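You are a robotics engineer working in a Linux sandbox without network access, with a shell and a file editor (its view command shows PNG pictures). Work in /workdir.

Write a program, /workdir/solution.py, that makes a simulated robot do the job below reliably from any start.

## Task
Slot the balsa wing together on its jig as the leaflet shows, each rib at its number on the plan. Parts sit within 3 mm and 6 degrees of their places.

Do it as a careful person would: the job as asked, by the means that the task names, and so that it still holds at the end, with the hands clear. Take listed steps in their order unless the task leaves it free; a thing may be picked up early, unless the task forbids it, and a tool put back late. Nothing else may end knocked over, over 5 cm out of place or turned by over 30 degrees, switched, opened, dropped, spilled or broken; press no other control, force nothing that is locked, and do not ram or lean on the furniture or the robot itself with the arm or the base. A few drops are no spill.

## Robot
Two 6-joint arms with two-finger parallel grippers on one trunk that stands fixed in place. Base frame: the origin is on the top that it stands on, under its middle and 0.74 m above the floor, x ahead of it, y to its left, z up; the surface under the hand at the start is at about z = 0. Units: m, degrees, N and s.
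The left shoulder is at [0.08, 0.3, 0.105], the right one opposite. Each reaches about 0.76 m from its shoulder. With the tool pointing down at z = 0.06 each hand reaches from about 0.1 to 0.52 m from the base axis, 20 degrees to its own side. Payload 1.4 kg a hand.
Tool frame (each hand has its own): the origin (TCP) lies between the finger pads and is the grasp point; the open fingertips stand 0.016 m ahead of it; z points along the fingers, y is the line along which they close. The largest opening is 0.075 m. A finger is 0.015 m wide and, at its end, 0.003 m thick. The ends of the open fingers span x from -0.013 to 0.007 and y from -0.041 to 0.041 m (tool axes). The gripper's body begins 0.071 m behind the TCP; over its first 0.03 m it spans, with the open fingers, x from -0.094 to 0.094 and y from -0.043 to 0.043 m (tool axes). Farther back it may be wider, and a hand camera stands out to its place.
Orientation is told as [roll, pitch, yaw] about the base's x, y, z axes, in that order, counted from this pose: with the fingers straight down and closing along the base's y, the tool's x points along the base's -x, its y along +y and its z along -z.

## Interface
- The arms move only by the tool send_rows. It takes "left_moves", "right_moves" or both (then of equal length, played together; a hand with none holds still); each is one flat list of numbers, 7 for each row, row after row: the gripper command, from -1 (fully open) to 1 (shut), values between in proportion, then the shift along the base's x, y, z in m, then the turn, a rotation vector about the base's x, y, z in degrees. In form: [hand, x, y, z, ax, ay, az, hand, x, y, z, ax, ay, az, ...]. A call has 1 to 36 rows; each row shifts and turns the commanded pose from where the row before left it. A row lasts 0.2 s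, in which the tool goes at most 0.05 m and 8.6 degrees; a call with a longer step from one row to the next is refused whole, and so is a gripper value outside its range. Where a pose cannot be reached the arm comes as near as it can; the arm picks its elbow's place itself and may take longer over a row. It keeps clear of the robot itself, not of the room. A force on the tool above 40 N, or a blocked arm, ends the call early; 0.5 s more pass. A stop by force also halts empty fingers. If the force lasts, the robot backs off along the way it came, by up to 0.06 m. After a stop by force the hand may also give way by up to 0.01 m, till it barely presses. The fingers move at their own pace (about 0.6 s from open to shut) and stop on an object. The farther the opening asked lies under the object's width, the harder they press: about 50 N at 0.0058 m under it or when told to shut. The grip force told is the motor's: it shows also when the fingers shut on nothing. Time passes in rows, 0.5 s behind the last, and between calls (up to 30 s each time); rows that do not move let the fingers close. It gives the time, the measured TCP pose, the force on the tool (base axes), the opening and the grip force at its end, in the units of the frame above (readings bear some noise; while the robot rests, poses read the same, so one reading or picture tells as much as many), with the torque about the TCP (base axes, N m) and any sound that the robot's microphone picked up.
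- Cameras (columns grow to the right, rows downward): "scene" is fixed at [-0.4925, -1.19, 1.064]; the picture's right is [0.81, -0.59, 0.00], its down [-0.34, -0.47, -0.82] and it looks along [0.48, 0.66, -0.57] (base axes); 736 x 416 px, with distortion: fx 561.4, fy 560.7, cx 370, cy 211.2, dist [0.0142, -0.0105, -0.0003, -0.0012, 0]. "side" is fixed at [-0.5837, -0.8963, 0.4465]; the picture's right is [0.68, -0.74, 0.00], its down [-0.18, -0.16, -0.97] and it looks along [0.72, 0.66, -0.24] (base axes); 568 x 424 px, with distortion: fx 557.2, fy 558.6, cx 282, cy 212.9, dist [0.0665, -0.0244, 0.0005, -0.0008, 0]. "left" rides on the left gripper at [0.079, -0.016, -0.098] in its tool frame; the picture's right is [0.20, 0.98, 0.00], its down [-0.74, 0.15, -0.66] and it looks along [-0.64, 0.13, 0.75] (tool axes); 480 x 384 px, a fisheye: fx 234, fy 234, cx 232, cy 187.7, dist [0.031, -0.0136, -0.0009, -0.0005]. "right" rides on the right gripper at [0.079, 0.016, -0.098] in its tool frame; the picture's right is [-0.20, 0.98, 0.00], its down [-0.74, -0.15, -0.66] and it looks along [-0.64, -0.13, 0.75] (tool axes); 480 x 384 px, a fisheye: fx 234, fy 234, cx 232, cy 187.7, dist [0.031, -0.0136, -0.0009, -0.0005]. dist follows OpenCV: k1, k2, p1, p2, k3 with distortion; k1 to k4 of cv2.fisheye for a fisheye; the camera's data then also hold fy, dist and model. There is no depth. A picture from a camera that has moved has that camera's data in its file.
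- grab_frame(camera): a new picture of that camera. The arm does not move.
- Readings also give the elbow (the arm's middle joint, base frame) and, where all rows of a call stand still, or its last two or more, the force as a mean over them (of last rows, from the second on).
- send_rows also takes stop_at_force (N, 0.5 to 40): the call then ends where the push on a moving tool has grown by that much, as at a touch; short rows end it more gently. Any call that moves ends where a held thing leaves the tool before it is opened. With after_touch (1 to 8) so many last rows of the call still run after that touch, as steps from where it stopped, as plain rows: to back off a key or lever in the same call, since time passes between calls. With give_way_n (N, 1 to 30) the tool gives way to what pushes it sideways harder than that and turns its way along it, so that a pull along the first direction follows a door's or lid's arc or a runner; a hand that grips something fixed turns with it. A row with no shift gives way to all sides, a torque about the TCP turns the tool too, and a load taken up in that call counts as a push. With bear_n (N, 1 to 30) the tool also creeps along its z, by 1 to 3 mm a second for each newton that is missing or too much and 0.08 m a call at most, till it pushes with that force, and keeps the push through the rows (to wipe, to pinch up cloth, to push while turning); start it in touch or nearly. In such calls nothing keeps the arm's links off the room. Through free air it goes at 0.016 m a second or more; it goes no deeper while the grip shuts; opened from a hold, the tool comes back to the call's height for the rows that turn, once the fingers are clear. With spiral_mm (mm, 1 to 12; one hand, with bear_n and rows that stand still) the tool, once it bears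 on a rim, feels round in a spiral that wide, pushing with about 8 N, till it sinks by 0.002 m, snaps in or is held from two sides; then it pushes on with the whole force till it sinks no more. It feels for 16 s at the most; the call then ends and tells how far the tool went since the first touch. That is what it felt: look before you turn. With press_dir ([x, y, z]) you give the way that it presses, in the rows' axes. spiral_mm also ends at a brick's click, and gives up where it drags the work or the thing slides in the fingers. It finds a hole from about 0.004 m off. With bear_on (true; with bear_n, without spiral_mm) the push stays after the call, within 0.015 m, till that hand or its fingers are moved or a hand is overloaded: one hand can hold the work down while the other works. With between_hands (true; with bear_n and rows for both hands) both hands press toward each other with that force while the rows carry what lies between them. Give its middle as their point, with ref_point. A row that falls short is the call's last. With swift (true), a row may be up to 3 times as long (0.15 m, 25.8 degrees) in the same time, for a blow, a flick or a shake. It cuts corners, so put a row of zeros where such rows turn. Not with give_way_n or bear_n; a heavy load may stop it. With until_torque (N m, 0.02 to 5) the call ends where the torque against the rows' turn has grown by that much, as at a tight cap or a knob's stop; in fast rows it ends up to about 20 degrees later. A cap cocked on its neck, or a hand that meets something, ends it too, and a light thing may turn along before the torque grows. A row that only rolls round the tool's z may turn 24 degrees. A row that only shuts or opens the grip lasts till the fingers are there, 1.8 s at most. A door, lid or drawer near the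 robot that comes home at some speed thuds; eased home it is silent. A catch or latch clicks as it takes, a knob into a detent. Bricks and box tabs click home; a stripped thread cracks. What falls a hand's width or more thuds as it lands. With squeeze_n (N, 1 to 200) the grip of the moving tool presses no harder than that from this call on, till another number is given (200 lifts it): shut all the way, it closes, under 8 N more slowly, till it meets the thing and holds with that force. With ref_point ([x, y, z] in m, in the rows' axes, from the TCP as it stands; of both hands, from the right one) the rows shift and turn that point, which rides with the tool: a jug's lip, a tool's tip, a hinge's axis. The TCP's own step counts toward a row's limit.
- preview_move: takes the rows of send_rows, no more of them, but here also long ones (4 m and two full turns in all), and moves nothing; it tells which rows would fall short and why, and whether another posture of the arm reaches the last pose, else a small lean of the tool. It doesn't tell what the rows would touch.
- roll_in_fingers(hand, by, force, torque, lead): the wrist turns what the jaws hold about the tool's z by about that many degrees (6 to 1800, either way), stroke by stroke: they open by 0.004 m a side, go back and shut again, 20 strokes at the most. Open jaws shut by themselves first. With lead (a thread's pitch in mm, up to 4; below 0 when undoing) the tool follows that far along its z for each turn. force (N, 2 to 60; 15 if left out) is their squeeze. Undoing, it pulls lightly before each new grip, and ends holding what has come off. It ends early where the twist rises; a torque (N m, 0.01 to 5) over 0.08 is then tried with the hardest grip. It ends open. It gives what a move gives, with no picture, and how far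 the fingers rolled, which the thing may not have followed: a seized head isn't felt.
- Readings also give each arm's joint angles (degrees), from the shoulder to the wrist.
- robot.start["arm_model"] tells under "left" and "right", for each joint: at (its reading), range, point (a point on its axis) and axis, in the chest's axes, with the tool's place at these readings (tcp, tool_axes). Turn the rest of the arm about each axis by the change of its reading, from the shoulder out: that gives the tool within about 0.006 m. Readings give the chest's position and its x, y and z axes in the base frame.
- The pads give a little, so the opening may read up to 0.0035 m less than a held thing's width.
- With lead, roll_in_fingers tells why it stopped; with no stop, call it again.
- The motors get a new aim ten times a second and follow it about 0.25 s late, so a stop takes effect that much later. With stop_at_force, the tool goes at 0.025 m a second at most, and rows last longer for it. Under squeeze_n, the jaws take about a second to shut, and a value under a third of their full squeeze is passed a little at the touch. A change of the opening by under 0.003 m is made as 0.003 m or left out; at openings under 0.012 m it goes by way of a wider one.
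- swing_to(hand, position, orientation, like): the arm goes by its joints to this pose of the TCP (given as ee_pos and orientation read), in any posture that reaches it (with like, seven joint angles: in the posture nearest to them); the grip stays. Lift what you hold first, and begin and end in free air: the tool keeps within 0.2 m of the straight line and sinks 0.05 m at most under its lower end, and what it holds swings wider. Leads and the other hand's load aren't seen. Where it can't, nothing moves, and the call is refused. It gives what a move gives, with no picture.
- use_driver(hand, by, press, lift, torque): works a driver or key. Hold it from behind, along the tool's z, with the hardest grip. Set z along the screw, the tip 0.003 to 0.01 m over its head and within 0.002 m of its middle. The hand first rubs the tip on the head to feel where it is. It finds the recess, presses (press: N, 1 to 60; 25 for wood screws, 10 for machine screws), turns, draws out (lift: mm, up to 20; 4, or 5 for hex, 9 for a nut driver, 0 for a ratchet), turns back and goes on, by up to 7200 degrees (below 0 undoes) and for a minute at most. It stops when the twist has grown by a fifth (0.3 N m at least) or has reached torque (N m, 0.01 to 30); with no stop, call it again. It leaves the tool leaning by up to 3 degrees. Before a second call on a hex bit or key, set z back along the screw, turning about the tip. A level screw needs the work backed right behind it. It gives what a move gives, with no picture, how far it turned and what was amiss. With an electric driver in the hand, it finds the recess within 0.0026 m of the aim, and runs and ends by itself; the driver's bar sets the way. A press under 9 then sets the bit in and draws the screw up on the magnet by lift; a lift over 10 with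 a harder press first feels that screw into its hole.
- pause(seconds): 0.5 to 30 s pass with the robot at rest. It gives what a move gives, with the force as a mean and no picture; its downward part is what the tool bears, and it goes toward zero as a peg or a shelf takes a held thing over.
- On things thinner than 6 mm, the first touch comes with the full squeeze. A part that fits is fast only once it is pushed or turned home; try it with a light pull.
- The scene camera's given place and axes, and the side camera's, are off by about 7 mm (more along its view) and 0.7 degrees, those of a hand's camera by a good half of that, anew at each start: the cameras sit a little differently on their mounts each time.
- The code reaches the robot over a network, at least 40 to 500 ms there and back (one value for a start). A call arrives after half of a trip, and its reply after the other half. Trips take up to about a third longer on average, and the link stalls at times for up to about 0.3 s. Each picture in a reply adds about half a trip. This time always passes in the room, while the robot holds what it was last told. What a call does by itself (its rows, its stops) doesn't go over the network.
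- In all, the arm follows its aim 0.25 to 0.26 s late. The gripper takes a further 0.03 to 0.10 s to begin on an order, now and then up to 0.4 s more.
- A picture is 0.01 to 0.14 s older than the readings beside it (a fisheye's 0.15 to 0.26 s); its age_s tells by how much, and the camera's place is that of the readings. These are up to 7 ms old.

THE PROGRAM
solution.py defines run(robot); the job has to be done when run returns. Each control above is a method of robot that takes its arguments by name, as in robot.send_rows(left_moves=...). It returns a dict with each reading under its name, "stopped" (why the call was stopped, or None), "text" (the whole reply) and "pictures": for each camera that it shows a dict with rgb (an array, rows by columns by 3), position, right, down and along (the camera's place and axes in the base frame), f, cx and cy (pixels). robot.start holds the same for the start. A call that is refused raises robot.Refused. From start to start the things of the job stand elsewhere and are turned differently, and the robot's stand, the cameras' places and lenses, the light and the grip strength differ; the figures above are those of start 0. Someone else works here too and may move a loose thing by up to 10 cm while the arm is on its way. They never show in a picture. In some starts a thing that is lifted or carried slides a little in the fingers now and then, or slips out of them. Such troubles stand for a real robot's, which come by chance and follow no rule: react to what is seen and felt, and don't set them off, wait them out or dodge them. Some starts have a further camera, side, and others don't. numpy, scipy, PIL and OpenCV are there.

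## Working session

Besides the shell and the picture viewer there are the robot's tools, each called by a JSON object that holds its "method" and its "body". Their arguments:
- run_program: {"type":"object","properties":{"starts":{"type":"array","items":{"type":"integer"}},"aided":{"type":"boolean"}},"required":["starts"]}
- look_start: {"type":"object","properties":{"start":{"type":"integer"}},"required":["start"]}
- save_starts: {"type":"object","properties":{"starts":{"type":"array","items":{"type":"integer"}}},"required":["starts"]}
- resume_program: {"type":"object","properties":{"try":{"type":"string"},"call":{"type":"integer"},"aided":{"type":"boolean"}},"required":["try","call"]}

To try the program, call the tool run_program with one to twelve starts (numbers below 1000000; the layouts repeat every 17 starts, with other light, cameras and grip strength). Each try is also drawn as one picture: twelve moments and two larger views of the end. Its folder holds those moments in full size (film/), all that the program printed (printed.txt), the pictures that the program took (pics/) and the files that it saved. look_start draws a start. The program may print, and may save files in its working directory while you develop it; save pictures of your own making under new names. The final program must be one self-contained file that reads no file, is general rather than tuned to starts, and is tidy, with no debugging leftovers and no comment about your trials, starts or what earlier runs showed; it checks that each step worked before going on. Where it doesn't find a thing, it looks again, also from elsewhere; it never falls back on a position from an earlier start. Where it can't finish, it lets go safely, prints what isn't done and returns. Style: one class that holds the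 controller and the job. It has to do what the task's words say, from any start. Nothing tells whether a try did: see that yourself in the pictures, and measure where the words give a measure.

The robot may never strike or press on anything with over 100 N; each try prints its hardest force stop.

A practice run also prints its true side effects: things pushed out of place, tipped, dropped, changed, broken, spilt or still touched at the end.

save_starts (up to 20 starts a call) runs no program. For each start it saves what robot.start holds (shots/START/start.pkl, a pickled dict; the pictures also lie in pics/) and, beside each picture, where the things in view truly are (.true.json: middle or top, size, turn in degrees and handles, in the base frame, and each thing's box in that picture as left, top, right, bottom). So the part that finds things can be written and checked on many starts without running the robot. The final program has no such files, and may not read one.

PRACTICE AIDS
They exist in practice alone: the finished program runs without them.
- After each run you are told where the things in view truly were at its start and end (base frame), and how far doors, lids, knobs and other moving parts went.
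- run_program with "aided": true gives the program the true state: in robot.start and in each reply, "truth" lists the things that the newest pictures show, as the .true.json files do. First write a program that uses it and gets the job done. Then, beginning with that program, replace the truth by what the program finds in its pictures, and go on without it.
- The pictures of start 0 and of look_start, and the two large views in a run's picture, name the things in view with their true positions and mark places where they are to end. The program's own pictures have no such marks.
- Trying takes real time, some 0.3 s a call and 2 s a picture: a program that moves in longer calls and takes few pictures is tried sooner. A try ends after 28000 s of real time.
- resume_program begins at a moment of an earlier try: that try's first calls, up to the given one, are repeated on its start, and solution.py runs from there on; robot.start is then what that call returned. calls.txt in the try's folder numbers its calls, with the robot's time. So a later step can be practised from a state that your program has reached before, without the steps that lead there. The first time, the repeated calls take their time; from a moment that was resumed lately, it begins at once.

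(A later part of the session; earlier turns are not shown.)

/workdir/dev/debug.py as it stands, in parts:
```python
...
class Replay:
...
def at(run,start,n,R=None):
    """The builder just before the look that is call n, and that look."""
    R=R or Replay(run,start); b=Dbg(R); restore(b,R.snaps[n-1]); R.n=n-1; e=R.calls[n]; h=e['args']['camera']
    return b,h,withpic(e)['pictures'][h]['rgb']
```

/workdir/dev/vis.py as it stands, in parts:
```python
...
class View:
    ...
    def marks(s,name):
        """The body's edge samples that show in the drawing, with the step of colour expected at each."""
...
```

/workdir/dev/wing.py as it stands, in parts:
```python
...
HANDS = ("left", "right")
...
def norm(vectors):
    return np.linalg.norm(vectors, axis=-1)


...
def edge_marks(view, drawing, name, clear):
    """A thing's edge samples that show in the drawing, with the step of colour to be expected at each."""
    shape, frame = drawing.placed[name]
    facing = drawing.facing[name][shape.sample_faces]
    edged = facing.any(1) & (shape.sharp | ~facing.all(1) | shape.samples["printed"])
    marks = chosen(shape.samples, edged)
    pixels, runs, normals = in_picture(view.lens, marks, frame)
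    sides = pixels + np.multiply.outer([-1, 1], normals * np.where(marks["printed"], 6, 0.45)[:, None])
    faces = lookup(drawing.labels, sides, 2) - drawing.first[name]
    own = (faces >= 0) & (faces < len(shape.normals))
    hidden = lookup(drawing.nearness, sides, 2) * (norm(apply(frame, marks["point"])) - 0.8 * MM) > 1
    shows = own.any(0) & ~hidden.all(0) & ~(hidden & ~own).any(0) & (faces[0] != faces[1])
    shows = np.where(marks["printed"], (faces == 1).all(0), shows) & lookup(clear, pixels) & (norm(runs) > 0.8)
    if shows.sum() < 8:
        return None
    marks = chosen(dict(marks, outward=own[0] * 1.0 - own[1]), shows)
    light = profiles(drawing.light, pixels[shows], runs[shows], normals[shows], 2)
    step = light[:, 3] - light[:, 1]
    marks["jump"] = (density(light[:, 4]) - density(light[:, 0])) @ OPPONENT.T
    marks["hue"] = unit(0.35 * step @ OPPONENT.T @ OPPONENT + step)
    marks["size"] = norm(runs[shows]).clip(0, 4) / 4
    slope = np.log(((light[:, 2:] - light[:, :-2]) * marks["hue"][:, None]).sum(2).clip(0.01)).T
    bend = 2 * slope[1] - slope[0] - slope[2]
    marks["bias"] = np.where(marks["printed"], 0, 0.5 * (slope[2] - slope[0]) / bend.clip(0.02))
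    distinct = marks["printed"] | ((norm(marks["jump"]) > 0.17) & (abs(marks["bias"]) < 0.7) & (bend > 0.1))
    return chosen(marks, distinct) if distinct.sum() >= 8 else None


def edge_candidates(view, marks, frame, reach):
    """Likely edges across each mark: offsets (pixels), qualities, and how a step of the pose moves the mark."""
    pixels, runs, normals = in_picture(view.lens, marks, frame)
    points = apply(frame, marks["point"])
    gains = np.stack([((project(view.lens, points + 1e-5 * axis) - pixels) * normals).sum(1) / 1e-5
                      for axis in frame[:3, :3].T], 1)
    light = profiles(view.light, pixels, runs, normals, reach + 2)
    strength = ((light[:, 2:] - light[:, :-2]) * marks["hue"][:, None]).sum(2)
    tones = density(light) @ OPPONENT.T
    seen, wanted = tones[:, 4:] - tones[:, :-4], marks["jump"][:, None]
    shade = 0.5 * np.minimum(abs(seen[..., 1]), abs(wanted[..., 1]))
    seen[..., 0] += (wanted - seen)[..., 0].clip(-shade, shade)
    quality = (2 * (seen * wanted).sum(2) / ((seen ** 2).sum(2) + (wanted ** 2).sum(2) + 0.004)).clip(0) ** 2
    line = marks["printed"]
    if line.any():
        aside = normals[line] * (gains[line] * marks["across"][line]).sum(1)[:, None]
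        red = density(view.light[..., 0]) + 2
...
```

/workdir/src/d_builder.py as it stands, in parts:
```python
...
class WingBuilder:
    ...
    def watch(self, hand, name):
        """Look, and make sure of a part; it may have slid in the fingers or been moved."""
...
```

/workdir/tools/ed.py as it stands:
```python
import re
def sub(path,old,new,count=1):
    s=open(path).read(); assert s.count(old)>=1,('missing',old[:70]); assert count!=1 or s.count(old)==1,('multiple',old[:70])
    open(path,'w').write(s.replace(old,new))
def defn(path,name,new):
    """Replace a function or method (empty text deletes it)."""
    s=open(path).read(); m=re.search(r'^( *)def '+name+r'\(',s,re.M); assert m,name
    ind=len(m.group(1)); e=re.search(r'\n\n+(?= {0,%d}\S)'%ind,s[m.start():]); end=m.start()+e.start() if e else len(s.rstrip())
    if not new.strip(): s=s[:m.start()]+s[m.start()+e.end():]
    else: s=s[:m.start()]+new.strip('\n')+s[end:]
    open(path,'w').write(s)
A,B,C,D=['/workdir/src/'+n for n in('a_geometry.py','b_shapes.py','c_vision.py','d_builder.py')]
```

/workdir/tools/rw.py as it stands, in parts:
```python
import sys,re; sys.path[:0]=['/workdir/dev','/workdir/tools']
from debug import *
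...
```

View /workdir/v/m.png

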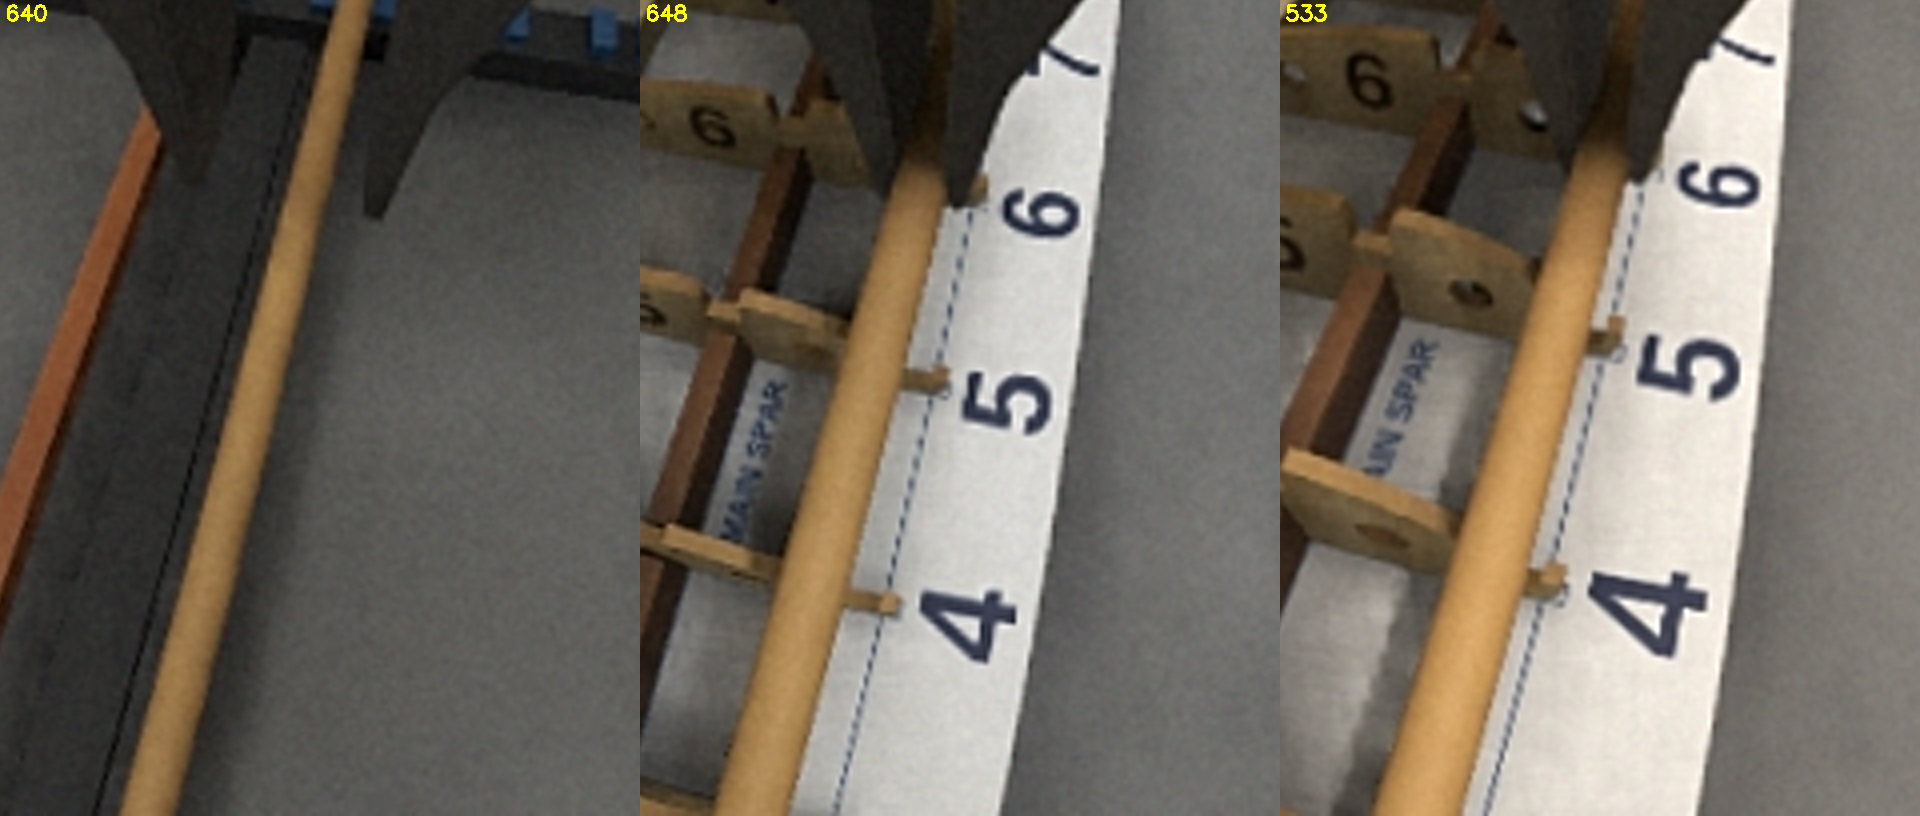

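```bash
cd /workdir && cat > tools/t21.py <<'E'
# match statistics of watched parts over logged looks
import sys,re; sys.path[:0]=['/workdir/dev','/workdir/tools']
from debug import *
run=int(sys.argv[1]); res={}
for st in sys.argv[3:]:
  R=Replay(run,st); seen={}
  for l in open(R.E[0]['dir']+'/dbg.txt'):
    m=re.match(r'\[(\d+)\] +shows (.*?) (\d\.\d+|None) ',l)
    if m and int(m[1])>55: seen.setdefault(int(m[1]),m[2])
  for n,name in list(seen.items())[::int(sys.argv[2])]:
    b,h,rgb=at(run,st,n,R); log=[]; b.say=lambda *a:log.append(a)
    if name not in b.things: continue
    par=b.things[name].parent
    try: b.watch(h,name)
    except RuntimeError: pass
    s=[a for a in log if 'shows' in a[0]]
    res.setdefault((name.split()[0],'held' if par in HANDS else 'free'),[]).append((s[0][2] or 0,st,n))
for k,v in sorted(res.items()): print(*k,len(v),np.round(np.mean([x[0] for x in v]),2),min(v),end=' | ')
print()
E
python tools/t21.py 14 3 7 16 & 
cat > /tmp/e.py <<'E'
import sys; sys.path.insert(0,'/workdir/tools')
from ed import *
sub(C,'''    strength = ((light[:, 2:] - light[:, :-2]) * marks["hue"][:, None]).sum(2)
''','''    strength = np.maximum(*(((light[:, 2:] - light[:, :-2]) * marks[key][:, None]).sum(2) for key in ("hue", "tint")))
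''')
sub(C,'''    marks["size"] =''','''    tint = step - step.mean(1, keepdims=True)
    marks["tint"] = tint / (norm(tint)[:, None] + 0.5)
    marks["size"] =''')
E
sleep 5; python /tmp/e.py; ./mk; python tools/t21.py 14 3 7 16 > /tmp/b.txt; wait; cat /tmp/b.txt
```

```text
dowel free 5 0.48 (0.39, '16', 682) | dowel held 4 0.36 (0.16, '16', 648) | main free 5 0.47 (0.08, '7', 848) | main held 1 0.72 (0.72, '7', 89) | rear free 3 0.63 (0.59, '16', 778) | rear held 2 0.54 (0.4, '7', 123) | rib free 35 0.49 (0.32, '7', 324) | rib held 18 0.48 (0.28, '16', 295) | tip free 8 0.54 (0.04, '16', 636) | tip held 4 0.53 (0.46, '16', 610) | top free 2 0.52 (0.52, '7', 817) | top held 2 0.36 (0.36, '16', 759) | trailing free 2 0.63 (0.61, '7', 143) | trailing held 2 0.64 (0.62, '16', 127) | 
dowel free 5 0.51 (0.39, '16', 682) | dowel held 4 0.63 (0.59, '7', 793) | main free 5 0.49 (0.08, '7', 848) | main held 1 0.71 (0.71, '7', 89) | rear free 3 0.66 (0.65, '7', 112) | rear held 2 0.62 (0.56, '7', 123) | rib free 35 0.5 (0.33, '7', 324) | rib held 18 0.5 (0.33, '7', 621) | tip free 8 0.63 (0.49, '16', 598) | tip held 4 0.54 (0.49, '16', 578) | top free 2 0.5 (0.45, '16', 748) | top held 2 0.52 (0.49, '7', 828) | trailing free 2 0.64 (0.61, '7', 143) | trailing held 2 0.7 (0.7, '16', 127) | 
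```

```bash
cd /workdir && wc -l src/*.py && cat src/d_builder.py | head -420
```

```text
  156 src/a_geometry.py
  221 src/b_shapes.py
  374 src/c_vision.py
  826 src/d_builder.py
 1577 total
# ------------------------------------------------------------- the builder

FIXTURES = ("jig", "rib rack", "stick rack")
TABLE = ((0.08, 0.72), (-0.6, 0.6))
SLACK = np.array([0.13, 0.09, 0.09, 0.12, 0.1, 0.13]) * DEG
SHAKE = np.array([0.5, 0.8, -0.8, 1.3, 1.3, 1.3]) * DEG
FULL_GAP = 75 * MM
HEADROOM = 55 * MM
SQUEEZE = 20
OPENINGS = np.array([14, 8, 5]) * MM
DETOUR = 2.5
TRIM_STEP = np.repeat([6 * MM, 2 * DEG], 3)
LEAN = np.array([2.5 * MM, 2.5 * MM, 0, 0, 0, 0.6 * DEG])
FREE_LANE = (-0.12, 0.23)
PLAY = (1, 0.3, 0.2), (1, 0.1, 0.2)
SLIDE = (3, 0.1, 1.2), (0.2, 2, 0.1)
SHOVE = (3, 2, 1.5), (2, 1, 1)
GRIPPER_BODY = np.array([(x, y, z) for x, z in ((-95, -50), (-45, -50), (10, -50), (60, -65), (105, -70))
                         for y in range(-45, 46, 9)]) * MM


class WingBuilder:
    """The controller and the job. A step that goes wrong raises RuntimeError and is tried anew."""

    def __init__(self, robot):
        self.robot, self.reading, self.troubles = robot, robot.start, (RuntimeError, robot.Refused)
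        self.parts = make_parts()
        self.shapes = {name: part.shape for name, part in self.parts.items()}
        self.shapes.update(zip(FIXTURES, (jig_shape(), rib_rack_shape(), stick_rack_shape())))
        self.fingers = {side: finger_shape(side) for side in (-1, 1)}
        self.fine_grid, self.coarse_grid = make_grid(*TABLE, 1 * MM), make_grid(*TABLE, 4 * MM)
        unknowns = [*self.shapes, *map(" ".join, product(HANDS, ("foot", "offset", "slack", "camera")))]
        self.blocks = {name: slice(6 * index, 6 * index + 6) for index, name in enumerate(unknowns)}
        self.covariance = np.zeros((6 * len(unknowns),) * 2)
        self.things, self.last_seen, self.arms = {}, {}, {}
        for hand in HANDS:
            picture, tool = robot.start["pictures"][hand], self.read_tool(hand)
            chain, mount = make_chain(robot.start, hand), inverse(tool) @ camera_pose(picture)
            self.arms[hand] = Record(chain=chain, lens=make_lens(picture), mount=mount, joints=chain.home,
                                     offset=np.zeros(6), slack=np.zeros(6), trim=np.zeros(6), command=tool,
                                     gap=FULL_GAP, parked=False)
            pivot = adjoint(shift(*chain.points[0]))
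            self.believe(f"{hand} foot", None, np.eye(4), pivot @ doubt(3, (0.5, 0.8, 0)) @ pivot.T)
            self.believe(f"{hand} camera", hand, mount, doubt(3.5, 0.35))
            self.renew(f"{hand} offset", np.eye(6) * (2 * DEG) ** 2)
            self.renew(f"{hand} slack", np.diag(SLACK ** 2))
        for one, other in product(HANDS, HANDS):
            self.covariance[self.blocks[f"{one} foot"], self.blocks[f"{other} foot"]] += doubt((30, 30, 0), (0, 0, 6))

    # ---- what is known

    def renew(self, name, covariance):
        block = self.blocks[name]
        self.covariance[block], self.covariance[:, block] = 0, 0
        self.covariance[block, block] = covariance

    def loosen(self, name, covariance):
        self.covariance[self.blocks[name], self.blocks[name]] += covariance

    def believe(self, name, parent, frame, covariance):
        """Take a thing to be at this pose in a fixture's or a hand's axes (None: the base's)."""
        self.things[name] = Record(parent=parent, frame=frame)
        self.renew(name, covariance)

    def forget(self, name):
        self.last_seen[name] = self.where(name)
        del self.things[name]

    def locate(self, name):
        """A pose in the base, and the step in its own axes that a change of each unknown makes."""
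        if name is None:
            return np.eye(4), np.zeros((6, len(self.covariance)))
        if name in HANDS:
            arm = self.arms[name]
            tool, jacobian = forward(arm.chain, arm.joints + arm.offset + arm.slack)
            foot, slopes = self.locate(f"{name} foot")
            slopes = adjoint(inverse(tool)) @ slopes
            for kind in ("offset", "slack"):
                slopes[:, self.blocks[f"{name} {kind}"]] = adjoint(pose(axes=tool[:3, :3].T)) @ jacobian
            return foot @ tool, slopes
        thing = self.things[name]
        parent, slopes = self.locate(thing.parent)
        slopes = adjoint(inverse(thing.frame)) @ slopes
        slopes[:, self.blocks[name]] += np.eye(6)
        return parent @ thing.frame, slopes

    def relate(self, name, other):
        (frame, slopes), (origin, origin_slopes) = self.locate(name), self.locate(other)
        frame = inverse(origin) @ frame
        return frame, slopes - adjoint(inverse(frame)) @ origin_slopes

    def where(self, name, other=None):
        return self.relate(name, other)[0]

    def carried_by(self, parent):
        return [name for name in ORDER if name in self.things and self.things[name].parent == parent]

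    def absorb(self, slopes, firmness, pull, floor):
        """One update of the filter by a fit, which is trusted no further than the floor."""
        across = self.covariance @ slopes.T
        gain = across @ np.linalg.inv(np.eye(6) + firmness @ (slopes @ across + floor))
        change = gain @ pull
        self.covariance -= gain @ firmness @ across.T
        self.covariance = (self.covariance + self.covariance.T) / 2
        for name, thing in self.things.items():
            thing.frame = nudged(thing.frame, change[self.blocks[name]])
        for hand, arm in self.arms.items():
            arm.offset += change[self.blocks[f"{hand} offset"]]
            arm.slack += change[self.blocks[f"{hand} slack"]]

    def heights(self, without=None):
        """The height of what stands on the table, over the fine grid."""
        names = [name for name in self.shapes if name in self.things and name != without]
        return from_above([(self.shapes[name], self.where(name)) for name in names], self.fine_grid)[0]

    def obstacles(self, name):
        """The heights of all but this part, and of the room left for the leaflet that leans back behind the jig."""
        heights = self.heights(without=name)
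        x, y, _ = np.moveaxis(apply(self.where(None, "jig"), np.dstack([self.fine_grid.places, heights])), -1, 0)
        return np.maximum(heights, 2 * (x - 0.245) * (abs(y) < 0.24), dtype=np.float32)

    def height_at(self, heights, points):
        return lookup(heights, (points[..., :2] - self.fine_grid.origin) / self.fine_grid.cell)

    # ---- seeing

    def sketch(self, view, trial=()):
        """Draw the fingers, the known things and those on trial (name: pose) as a view would show them."""
        base = inverse(view.camera)
        frames = dict({name: self.where(name) for name in self.shapes if name in self.things}, **dict(trial))
        placed = {name: (self.shapes[name], base @ frame) for name, frame in frames.items()}
        for side, shape in self.fingers.items():
            placed[side] = shape, self.where(view.hand, f"{view.hand} camera") @ shift(y=side * view.gap / 2)
        drawing = draw(view, placed, base[:3, 2])
        view.clear = view.lens.inside & ~grown(covered(drawing, self.fingers) > 0, 4)
        return drawing

    def marks_of(self, view, drawing, names, frame):
        """The marks of drawn things, as those of one body with this pose in the camera."""
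        found = [(edge_marks(view, drawing, name, view.lens.inside if name in self.fingers else view.clear),
                  inverse(frame) @ drawing.placed[name][1]) for name in names]
        found = [item for item in found if item[0]]
        return joined(found) if found else None

    def measure(self, view, name, marks, floor, least=0.38):
        """Fit marks that ride on a thing, and learn from the fit if it is a good one."""
        if not marks:
            return None
        frame, slopes = self.relate(name, f"{view.hand} camera")
        fit = fit_edges(view, marks, frame, slopes @ self.covariance @ slopes.T + floor)
        fit.good = fit.match > least and fit.surprise < 6 and fit.size > 8
        if fit.good:
            self.absorb(slopes, fit.firmness, fit.pull, floor)
            view.camera = self.where(f"{view.hand} camera")
        return fit

    def track(self, view):
        camera = f"{view.hand} camera"
        held = self.carried_by(view.hand)
        fixtures = sorted((name for name in FIXTURES if name in self.things),
                          key=lambda name: norm(self.where(name, view.hand)[:3, 3]))
        drawing = self.sketch(view)
        for name in fixtures[:1]:
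            marks = self.marks_of(view, drawing, [name] + self.carried_by(name), drawing.placed[name][1])
            self.measure(view, name, marks, doubt(0.3, 0.1))
            drawing = self.sketch(view)
        view.fits = {}
        if not held:
            marks = self.marks_of(view, drawing, self.fingers, self.where(view.hand, camera))
            marks = marks and chosen(marks, marks["point"][:, 2] > -45 * MM)
            view.fits[view.hand] = self.measure(view, view.hand, marks, doubt(0.4, 0.5))
        for name in fixtures + [name for name in ORDER if name in self.things]:
            if norm(drawing.placed[name][1][:3, 3]) < 0.4:
                view.fits[name] = self.measure(view, name, edge_marks(view, drawing, name, view.clear), doubt(0.1, 0.04))
        return view

    def snap(self, hand):
        view = make_view(self.robot.grab_frame(camera=hand)["pictures"][hand], self.arms[hand].lens)
        view.hand, view.gap, view.camera = hand, self.reading[f"{hand}_finger_gap"], self.where(f"{hand} camera")
        return view

    def look(self, hand):
        return self.track(self.snap(hand))

    def try_place(self, views, members, frame, covariance):
        """Fit a group (name: pose in the group) to views from a guessed pose, without believing in it."""
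        for share in (1, 0.2, 0.03):
            fits, left = [], covariance * share
            for view in views:
                drawing = self.sketch(view, {name: frame @ own for name, own in members.items()})
                seen = inverse(view.camera) @ frame
                marks = self.marks_of(view, drawing, members, seen)
                if marks:
                    fit = fit_edges(view, marks, seen, left)
                    fit.bare = bare_spots(view, drawing, list(members)[-1])
                    frame = view.camera @ fit.frame
                    left = np.linalg.inv(np.linalg.inv(left) + fit.firmness) + doubt(0.6, 0.15)
                    fits.append(fit)
        size = sum(fit.size for fit in fits)
        return Record(frame=frame, fits=fits, size=size, match=sum(fit.size * fit.match for fit in fits) / (size + 1e-9))

    def shows(self, view, name):
        """Whether a view bears out that a part is where it is believed to be."""
        drawing = self.sketch(view)
        marks, bare = edge_marks(view, drawing, name, view.clear), bare_spots(view, drawing, name)
        fit = marks and fit_edges(view, marks, drawing.placed[name][1], doubt(0.4, 0.1))
        self.say('   shows', name, fit and round(fit.match, 2), fit and round(fit.size), bare.sum(), len(bare))
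        return bool(fit and fit.match > 0.22 and fit.size > 8
                    and bare.sum() * self.parts[name].length < 16 * MM * len(bare))

    # ---- moving

    def read_tool(self, hand):
        return shift(*self.reading[f"{hand}_ee_pos"]) @ turn(*self.reading[f"{hand}_orientation"]) @ DOWN

    def bearing(self, hand):
        return self.reading[f"{hand}_contact_force"][2]

    def send(self, hand, commands, rest=2, **options):
        """Play commanded poses, one a row, and some rows of rest."""
        arm = self.arms[hand]
        poses = [arm.command, *commands]
        poses = np.array(poses + poses[-1:] * rest)
        rows = np.insert(base_step(poses[:-1], poses[1:]) / np.repeat([1, DEG], 3), 0, 1 - 2 * arm.gap / FULL_GAP, 1)
        for first in range(0, len(rows), 36):
            self.reading = self.robot.send_rows(**{f"{hand}_moves": rows[first:first + 36].ravel().tolist()}, **options)
            arm.command, arm.parked = poses[:first + 37][-1], False
            self.note_joints(hand)
            trouble = self.reading["stopped"] or ("out of reach" in self.reading["text"] and "a move fell short")
            if trouble:
                arm.command = moved(self.read_tool(hand), arm.trim)
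                raise RuntimeError(f"the {hand} arm stopped: {trouble}")

    def note_joints(self, hand):
        """Read an arm's joints; the farther they have turned, the less is left of what was known of their slack."""
        arm, block = self.arms[hand], self.blocks[f"{hand} slack"]
        earlier, arm.joints = arm.joints, backward(arm.chain, self.read_tool(hand))[0]
        kept = 0.94 * np.exp(-abs(arm.joints - earlier).max() / (40 * DEG))
        arm.slack *= kept
        self.covariance[block] *= kept
        self.covariance[:, block] *= kept
        self.loosen(f"{hand} slack", np.diag(SLACK ** 2) * (1 - kept ** 2))
        self.loosen(f"{hand} offset", np.eye(6) * (0.01 * DEG) ** 2)

    def commands_for(self, hand, tools, shake=0):
        """What to command so that the tool truly gets to these poses; a shake frees the joints' friction."""
        arm = self.arms[hand]
        joints = backward(arm.chain, self.where(None, f"{hand} foot") @ tools)[0] - arm.offset - arm.slack
        joints += (shake * (-1) ** np.arange(len(tools)))[:, None] * SHAKE
        return within_reach(arm.chain, np.array([moved(tool, arm.trim) for tool in forward(arm.chain, joints)[0]]))

    def move(self, hand, *tools, speed=1.0, rest=2):
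        """Go through these poses on straight lines, turning the way that the wrist can."""
        arm, commands = self.arms[hand], []
        corners = np.array([arm.command, *self.commands_for(hand, tools)])
        joints, share = backward(arm.chain, corners)[0], np.linspace(0, 1, 200)[:, None]
        for start, end, first, last in zip(corners, corners[1:], joints, joints[1:]):
            frames = forward(arm.chain, first + (last - first) * share)[0]
            frames[:, :3, 3] = start[:3, 3] + (end[:3, 3] - start[:3, 3]) * share
            frames = within_reach(arm.chain, frames)
            steps = base_step(frames[:-1], frames[1:])
            rows = np.cumsum(np.maximum(norm(steps[:, :3]) / 0.035, norm(steps[:, 3:]) / (7 * DEG))) / speed
            commands += list(frames[1:][np.searchsorted(rows, np.linspace(0, rows[-1], int(rows[-1]) + 2)[1:])])
        self.send(hand, commands, rest)

    def settle(self, hand, tool):
        """Go to a pose near by and shake the joints free of their friction."""
        self.move(hand, tool, speed=0.3, rest=0)
        self.send(hand, self.commands_for(hand, [tool] * 10, np.linspace(1.2, 0, 10)))

    def raised(self, hand, tool):
        """A pose lifted till the fingertips and what they hold clear everything on the table."""
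        lows = [apply(tool @ self.things[name].frame, self.shapes[name].corners)[:, 2].min()
                for name in self.carried_by(hand)]
        return shift(z=max(0, HEADROOM - min([tool[2, 3] - FINGERTIP, *lows]))) @ tool

    def in_lane(self, hand, tool):
        """A pose shifted to where the hand and its load can turn between the robot and the leaflet."""
        jig, middle, radius = self.where("jig"), tool[:3, 3], 0.06
        for name in self.carried_by(hand):
            middle = apply(tool @ self.things[name].frame, self.shapes[name].middle)
            radius = self.parts[name].length / 2
        x = apply(inverse(jig), middle)[0]
        return pose(jig[:3, 0] * (np.clip(x, FREE_LANE[0] + radius, FREE_LANE[1] - radius) - x)) @ tool

    def travel(self, hand, tool):
        """Go over everything to above a pose, with the other arm out of the way."""
        self.park(HANDS[hand == HANDS[0]])
        start, end = self.raised(hand, self.where(hand)), self.raised(hand, tool)
        far = "jig" in self.things and norm(base_step(start, end) / np.repeat([0.05, 15 * DEG], 3)) > 1
        self.move(hand, start, *[self.in_lane(hand, corner) for corner in (start, end) if far], end)

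    def aside(self, hand, x, y, z, yaw=0):
        """A pose with the fingers down; y and yaw count toward the hand's own side."""
        side = np.sign(self.arms[hand].chain.points[0, 1])
        return shift(x, side * y, z) @ turn(yaw=side * yaw) @ DOWN

    def park(self, hand):
        if not self.arms[hand].parked:
            self.move(hand, self.raised(hand, self.where(hand)), self.aside(hand, 0.24, 0.42, 0.13, 30))
            self.arms[hand].parked = True

    def effort(self, hand, tools):
        """How awkward these poses are for an arm; infinite where it has no room to spare."""
        arm = self.arms[hand]
        joints, reached = backward(arm.chain, self.where(None, f"{hand} foot") @ tools)
        joints -= arm.offset
        spare = np.minimum(joints - arm.chain.limits[0], arm.chain.limits[1] - joints).min(-1) / DEG
        elbow = joints[..., 2] / DEG
        return np.where(reached & (spare > 5) & (elbow > 20),
                        (2.4 - spare / 6).clip(0) ** 2 + (2 - elbow / 35).clip(0) ** 2, np.inf)

    # ---- finding things

    def chart(self, views, heights):
        known = [name for name in ORDER if name in self.things]
        for view in views:
            view.explained = grown(covered(self.sketch(view), known) > 0, 2)
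        return mosaic(views, self.coarse_grid, heights + np.zeros(self.coarse_grid.places.shape[:2]))

    def best_views(self, views, name, frame):
        return sorted(views, key=lambda view: -visibility(view.lens, view.clear, view.camera, self.shapes[name], frame))

    def inspect(self, name, afresh=False):
        """Bring an open hand to where its camera sees a part best; afresh, from a side that no camera is on."""
        shape, frame = self.shapes[name], self.where(name)
        middle = apply(frame, shape.middle)
        tools = [shift(*middle[:2]) @ turn(yaw=yaw) @ shift(x, y, 0.09) @ DOWN
                 for x, y, yaw in product(np.arange(-0.15, 0.1, 0.04), np.arange(-0.16, 0.17, 0.04), range(-150, 151, 30))]
        tools, options = [tool for tool in tools if 0.17 < tool[0, 3] < 0.43], []
        sides = unit(np.array([self.where(f"{hand} camera")[:3, 3] for hand in HANDS]) - middle)
        for hand, arm in self.arms.items():
            for tool, effort in zip(tools, self.effort(hand, tools)):
                camera = tool @ arm.mount
                if effort < np.inf and not (afresh and max(sides @ unit(camera[:3, 3] - middle)) > 0.85):
                    merit = visibility(arm.lens, arm.clear, camera, shape, frame)
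                    options.append((merit / (4 + arm.parked + effort), hand, tool))
        _, hand, tool = max(options, key=lambda option: option[0])
        self.arms[hand].gap = FULL_GAP
        self.travel(hand, tool)
        return hand

    def sweep(self, hand, attempt=0):
        """Look over a hand's half of the table, from other places at each attempt."""
        views, wander = [], np.random.default_rng(attempt).uniform(-1, 1, (4, 4)) * [0.02, 0.05, 0.01, 20] * bool(attempt)
        self.arms[hand].gap = FULL_GAP
        for place in wander + [(0.27, 0.05, 0.13, 0), (0.36, 0.1, 0.1, -80), (0.35, 0.24, 0.12, -80), (0.34, 0.38, 0.12, 0)]:
            self.travel(hand, self.where(f"{hand} foot") @ self.aside(hand, *place))
            views.append(self.look(hand))
        return views

    def find_fixture(self, name, views):
        """Seek the jig, or a rack with its parts in it, in these views."""
        members = {name: np.eye(4), **RACKS.get(name, {})}
        guesses = likely_places([(self.shapes[member], frame) for member, frame in members.items()],
                                *self.chart(views, 15 * MM), self.coarse_grid, [0, 1] if name in RACKS else [1, 2], 3)
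        trials = [self.try_place(self.best_views(views, name, frame)[:1], members, frame, doubt(7, 2))
                  for frame in guesses]
        self.say(name, [(round(t.match, 2), round(t.size), (t.frame[:3, 3] * 1e3).round()) for t in trials])
        trials = [trial for trial in trials if trial.match > (0.2 if name in RACKS else 0.5) and trial.size > 100]
        best = max(trials, key=lambda trial: trial.size * (trial.match - 0.15), default=None)
        if best and name not in self.things:
            level = shift(*best.frame[:2, 3]) @ turn(yaw=np.arctan2(best.frame[1, 0], best.frame[0, 0]) / DEG)
            self.believe(name, None, level, doubt((2, 2, 0.2), (0.05, 0.05, 0.7)) * (name in RACKS))
            for member, frame in RACKS.get(name, {}).items():
                self.believe(member, name, frame, part_doubt(self.parts[member], *PLAY))
        return best

    def calibrate(self, hand):
        """Find the jig, by which all places are reckoned, and learn an arm's errors from looks at it."""
        arm = self.arms[hand]
        for x, y in ((0.26, 0.06), (0.24, -0.02), (0.26, 0.2), (0.34, 0.1), (0.2, 0.1), (0.3, 0.35)):
            self.travel(hand, self.aside(hand, x, y, 0.12))
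            view = self.snap(hand)
            trial = self.find_fixture("jig", [view])
            if trial:
                break
        else:
            raise RuntimeError("the jig isn't to be seen")
        fit, arm.clear = trial.fits[0], view.clear
        for floor in (doubt(6, 2), doubt(2, 0.6), doubt(0.7, 0.2)):
            frame, slopes = self.relate("jig", f"{hand} camera")
            self.absorb(slopes, fit.firmness, fit.firmness @ own_step(frame, fit.frame), floor)
        for *place, gap in ((0, 0.08, 0.07, 0, 20), (0.04, 0.04, 0.08, -45, 50), (0.04, 0.05, 0.11, -90, 20)):
            arm.gap = gap * MM
            self.travel(hand, self.where("jig") @ self.aside(hand, *place))
            self.look(hand)

    def number_ribs(self, views):
        """Tell the ribs in the rack apart by where their tails end. Gives those that aren't among them."""
        reach, wood, looks = np.arange(66, 110, 0.5), 0, 0
        line = np.stack(np.broadcast_arrays(reach, np.arange(-2, 3)[:, None], 7), -1) * MM
        for view in views:
            rack = inverse(view.camera) @ self.where("rib rack")
            pixels = project(view.lens, np.array([apply(rack @ slot, line) for slot in RIB_SLOTS]))
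            clear = lookup(view.clear, pixels).all(1)
            wood, looks = wood + resample(view.traits[..., 0], pixels).max(1) * clear, looks + clear
        tails = reach[0] + (wood / looks.clip(1)).sum(1) / 2 - 1
        misses = abs(tails - rib_tail(np.arange(1, 10))[:, None]).clip(0, 3)
        slots = linear_sum_assignment(misses)[1]
        self.say('tails', slots, tails[slots] - rib_tail(np.arange(1, 10)))
        for name, slot in zip(RIBS, slots):
            self.believe(name, "rib rack", RIB_SLOTS[slot], part_doubt(self.parts[name], *PLAY))
        return [name for name, miss, slot in zip(RIBS, misses, slots) if miss[slot] > 2.5]

    def find_rack(self, rack, views):
        for attempt in range(1, 5):
            if self.find_fixture(rack, views):
                views = [self.look(self.inspect(name)) for name in list(RACKS[rack])[1::3]]
                unmatched = self.number_ribs(views) if rack == "rib rack" else []
                absent = [name for name in RACKS[rack]
                          if name in unmatched or not any(self.shows(view, name) for view in views)]
                found = len(absent) <= 0.6 * len(RACKS[rack])
                self.say('absent', absent)
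                for name in absent if found else [rack, *RACKS[rack]]:
                    del self.things[name]
                if found:
                    return views
            views = [view for hand in HANDS for view in self.sweep(hand, attempt)]
        raise LookupError(f"the {rack} isn't to be seen")
```

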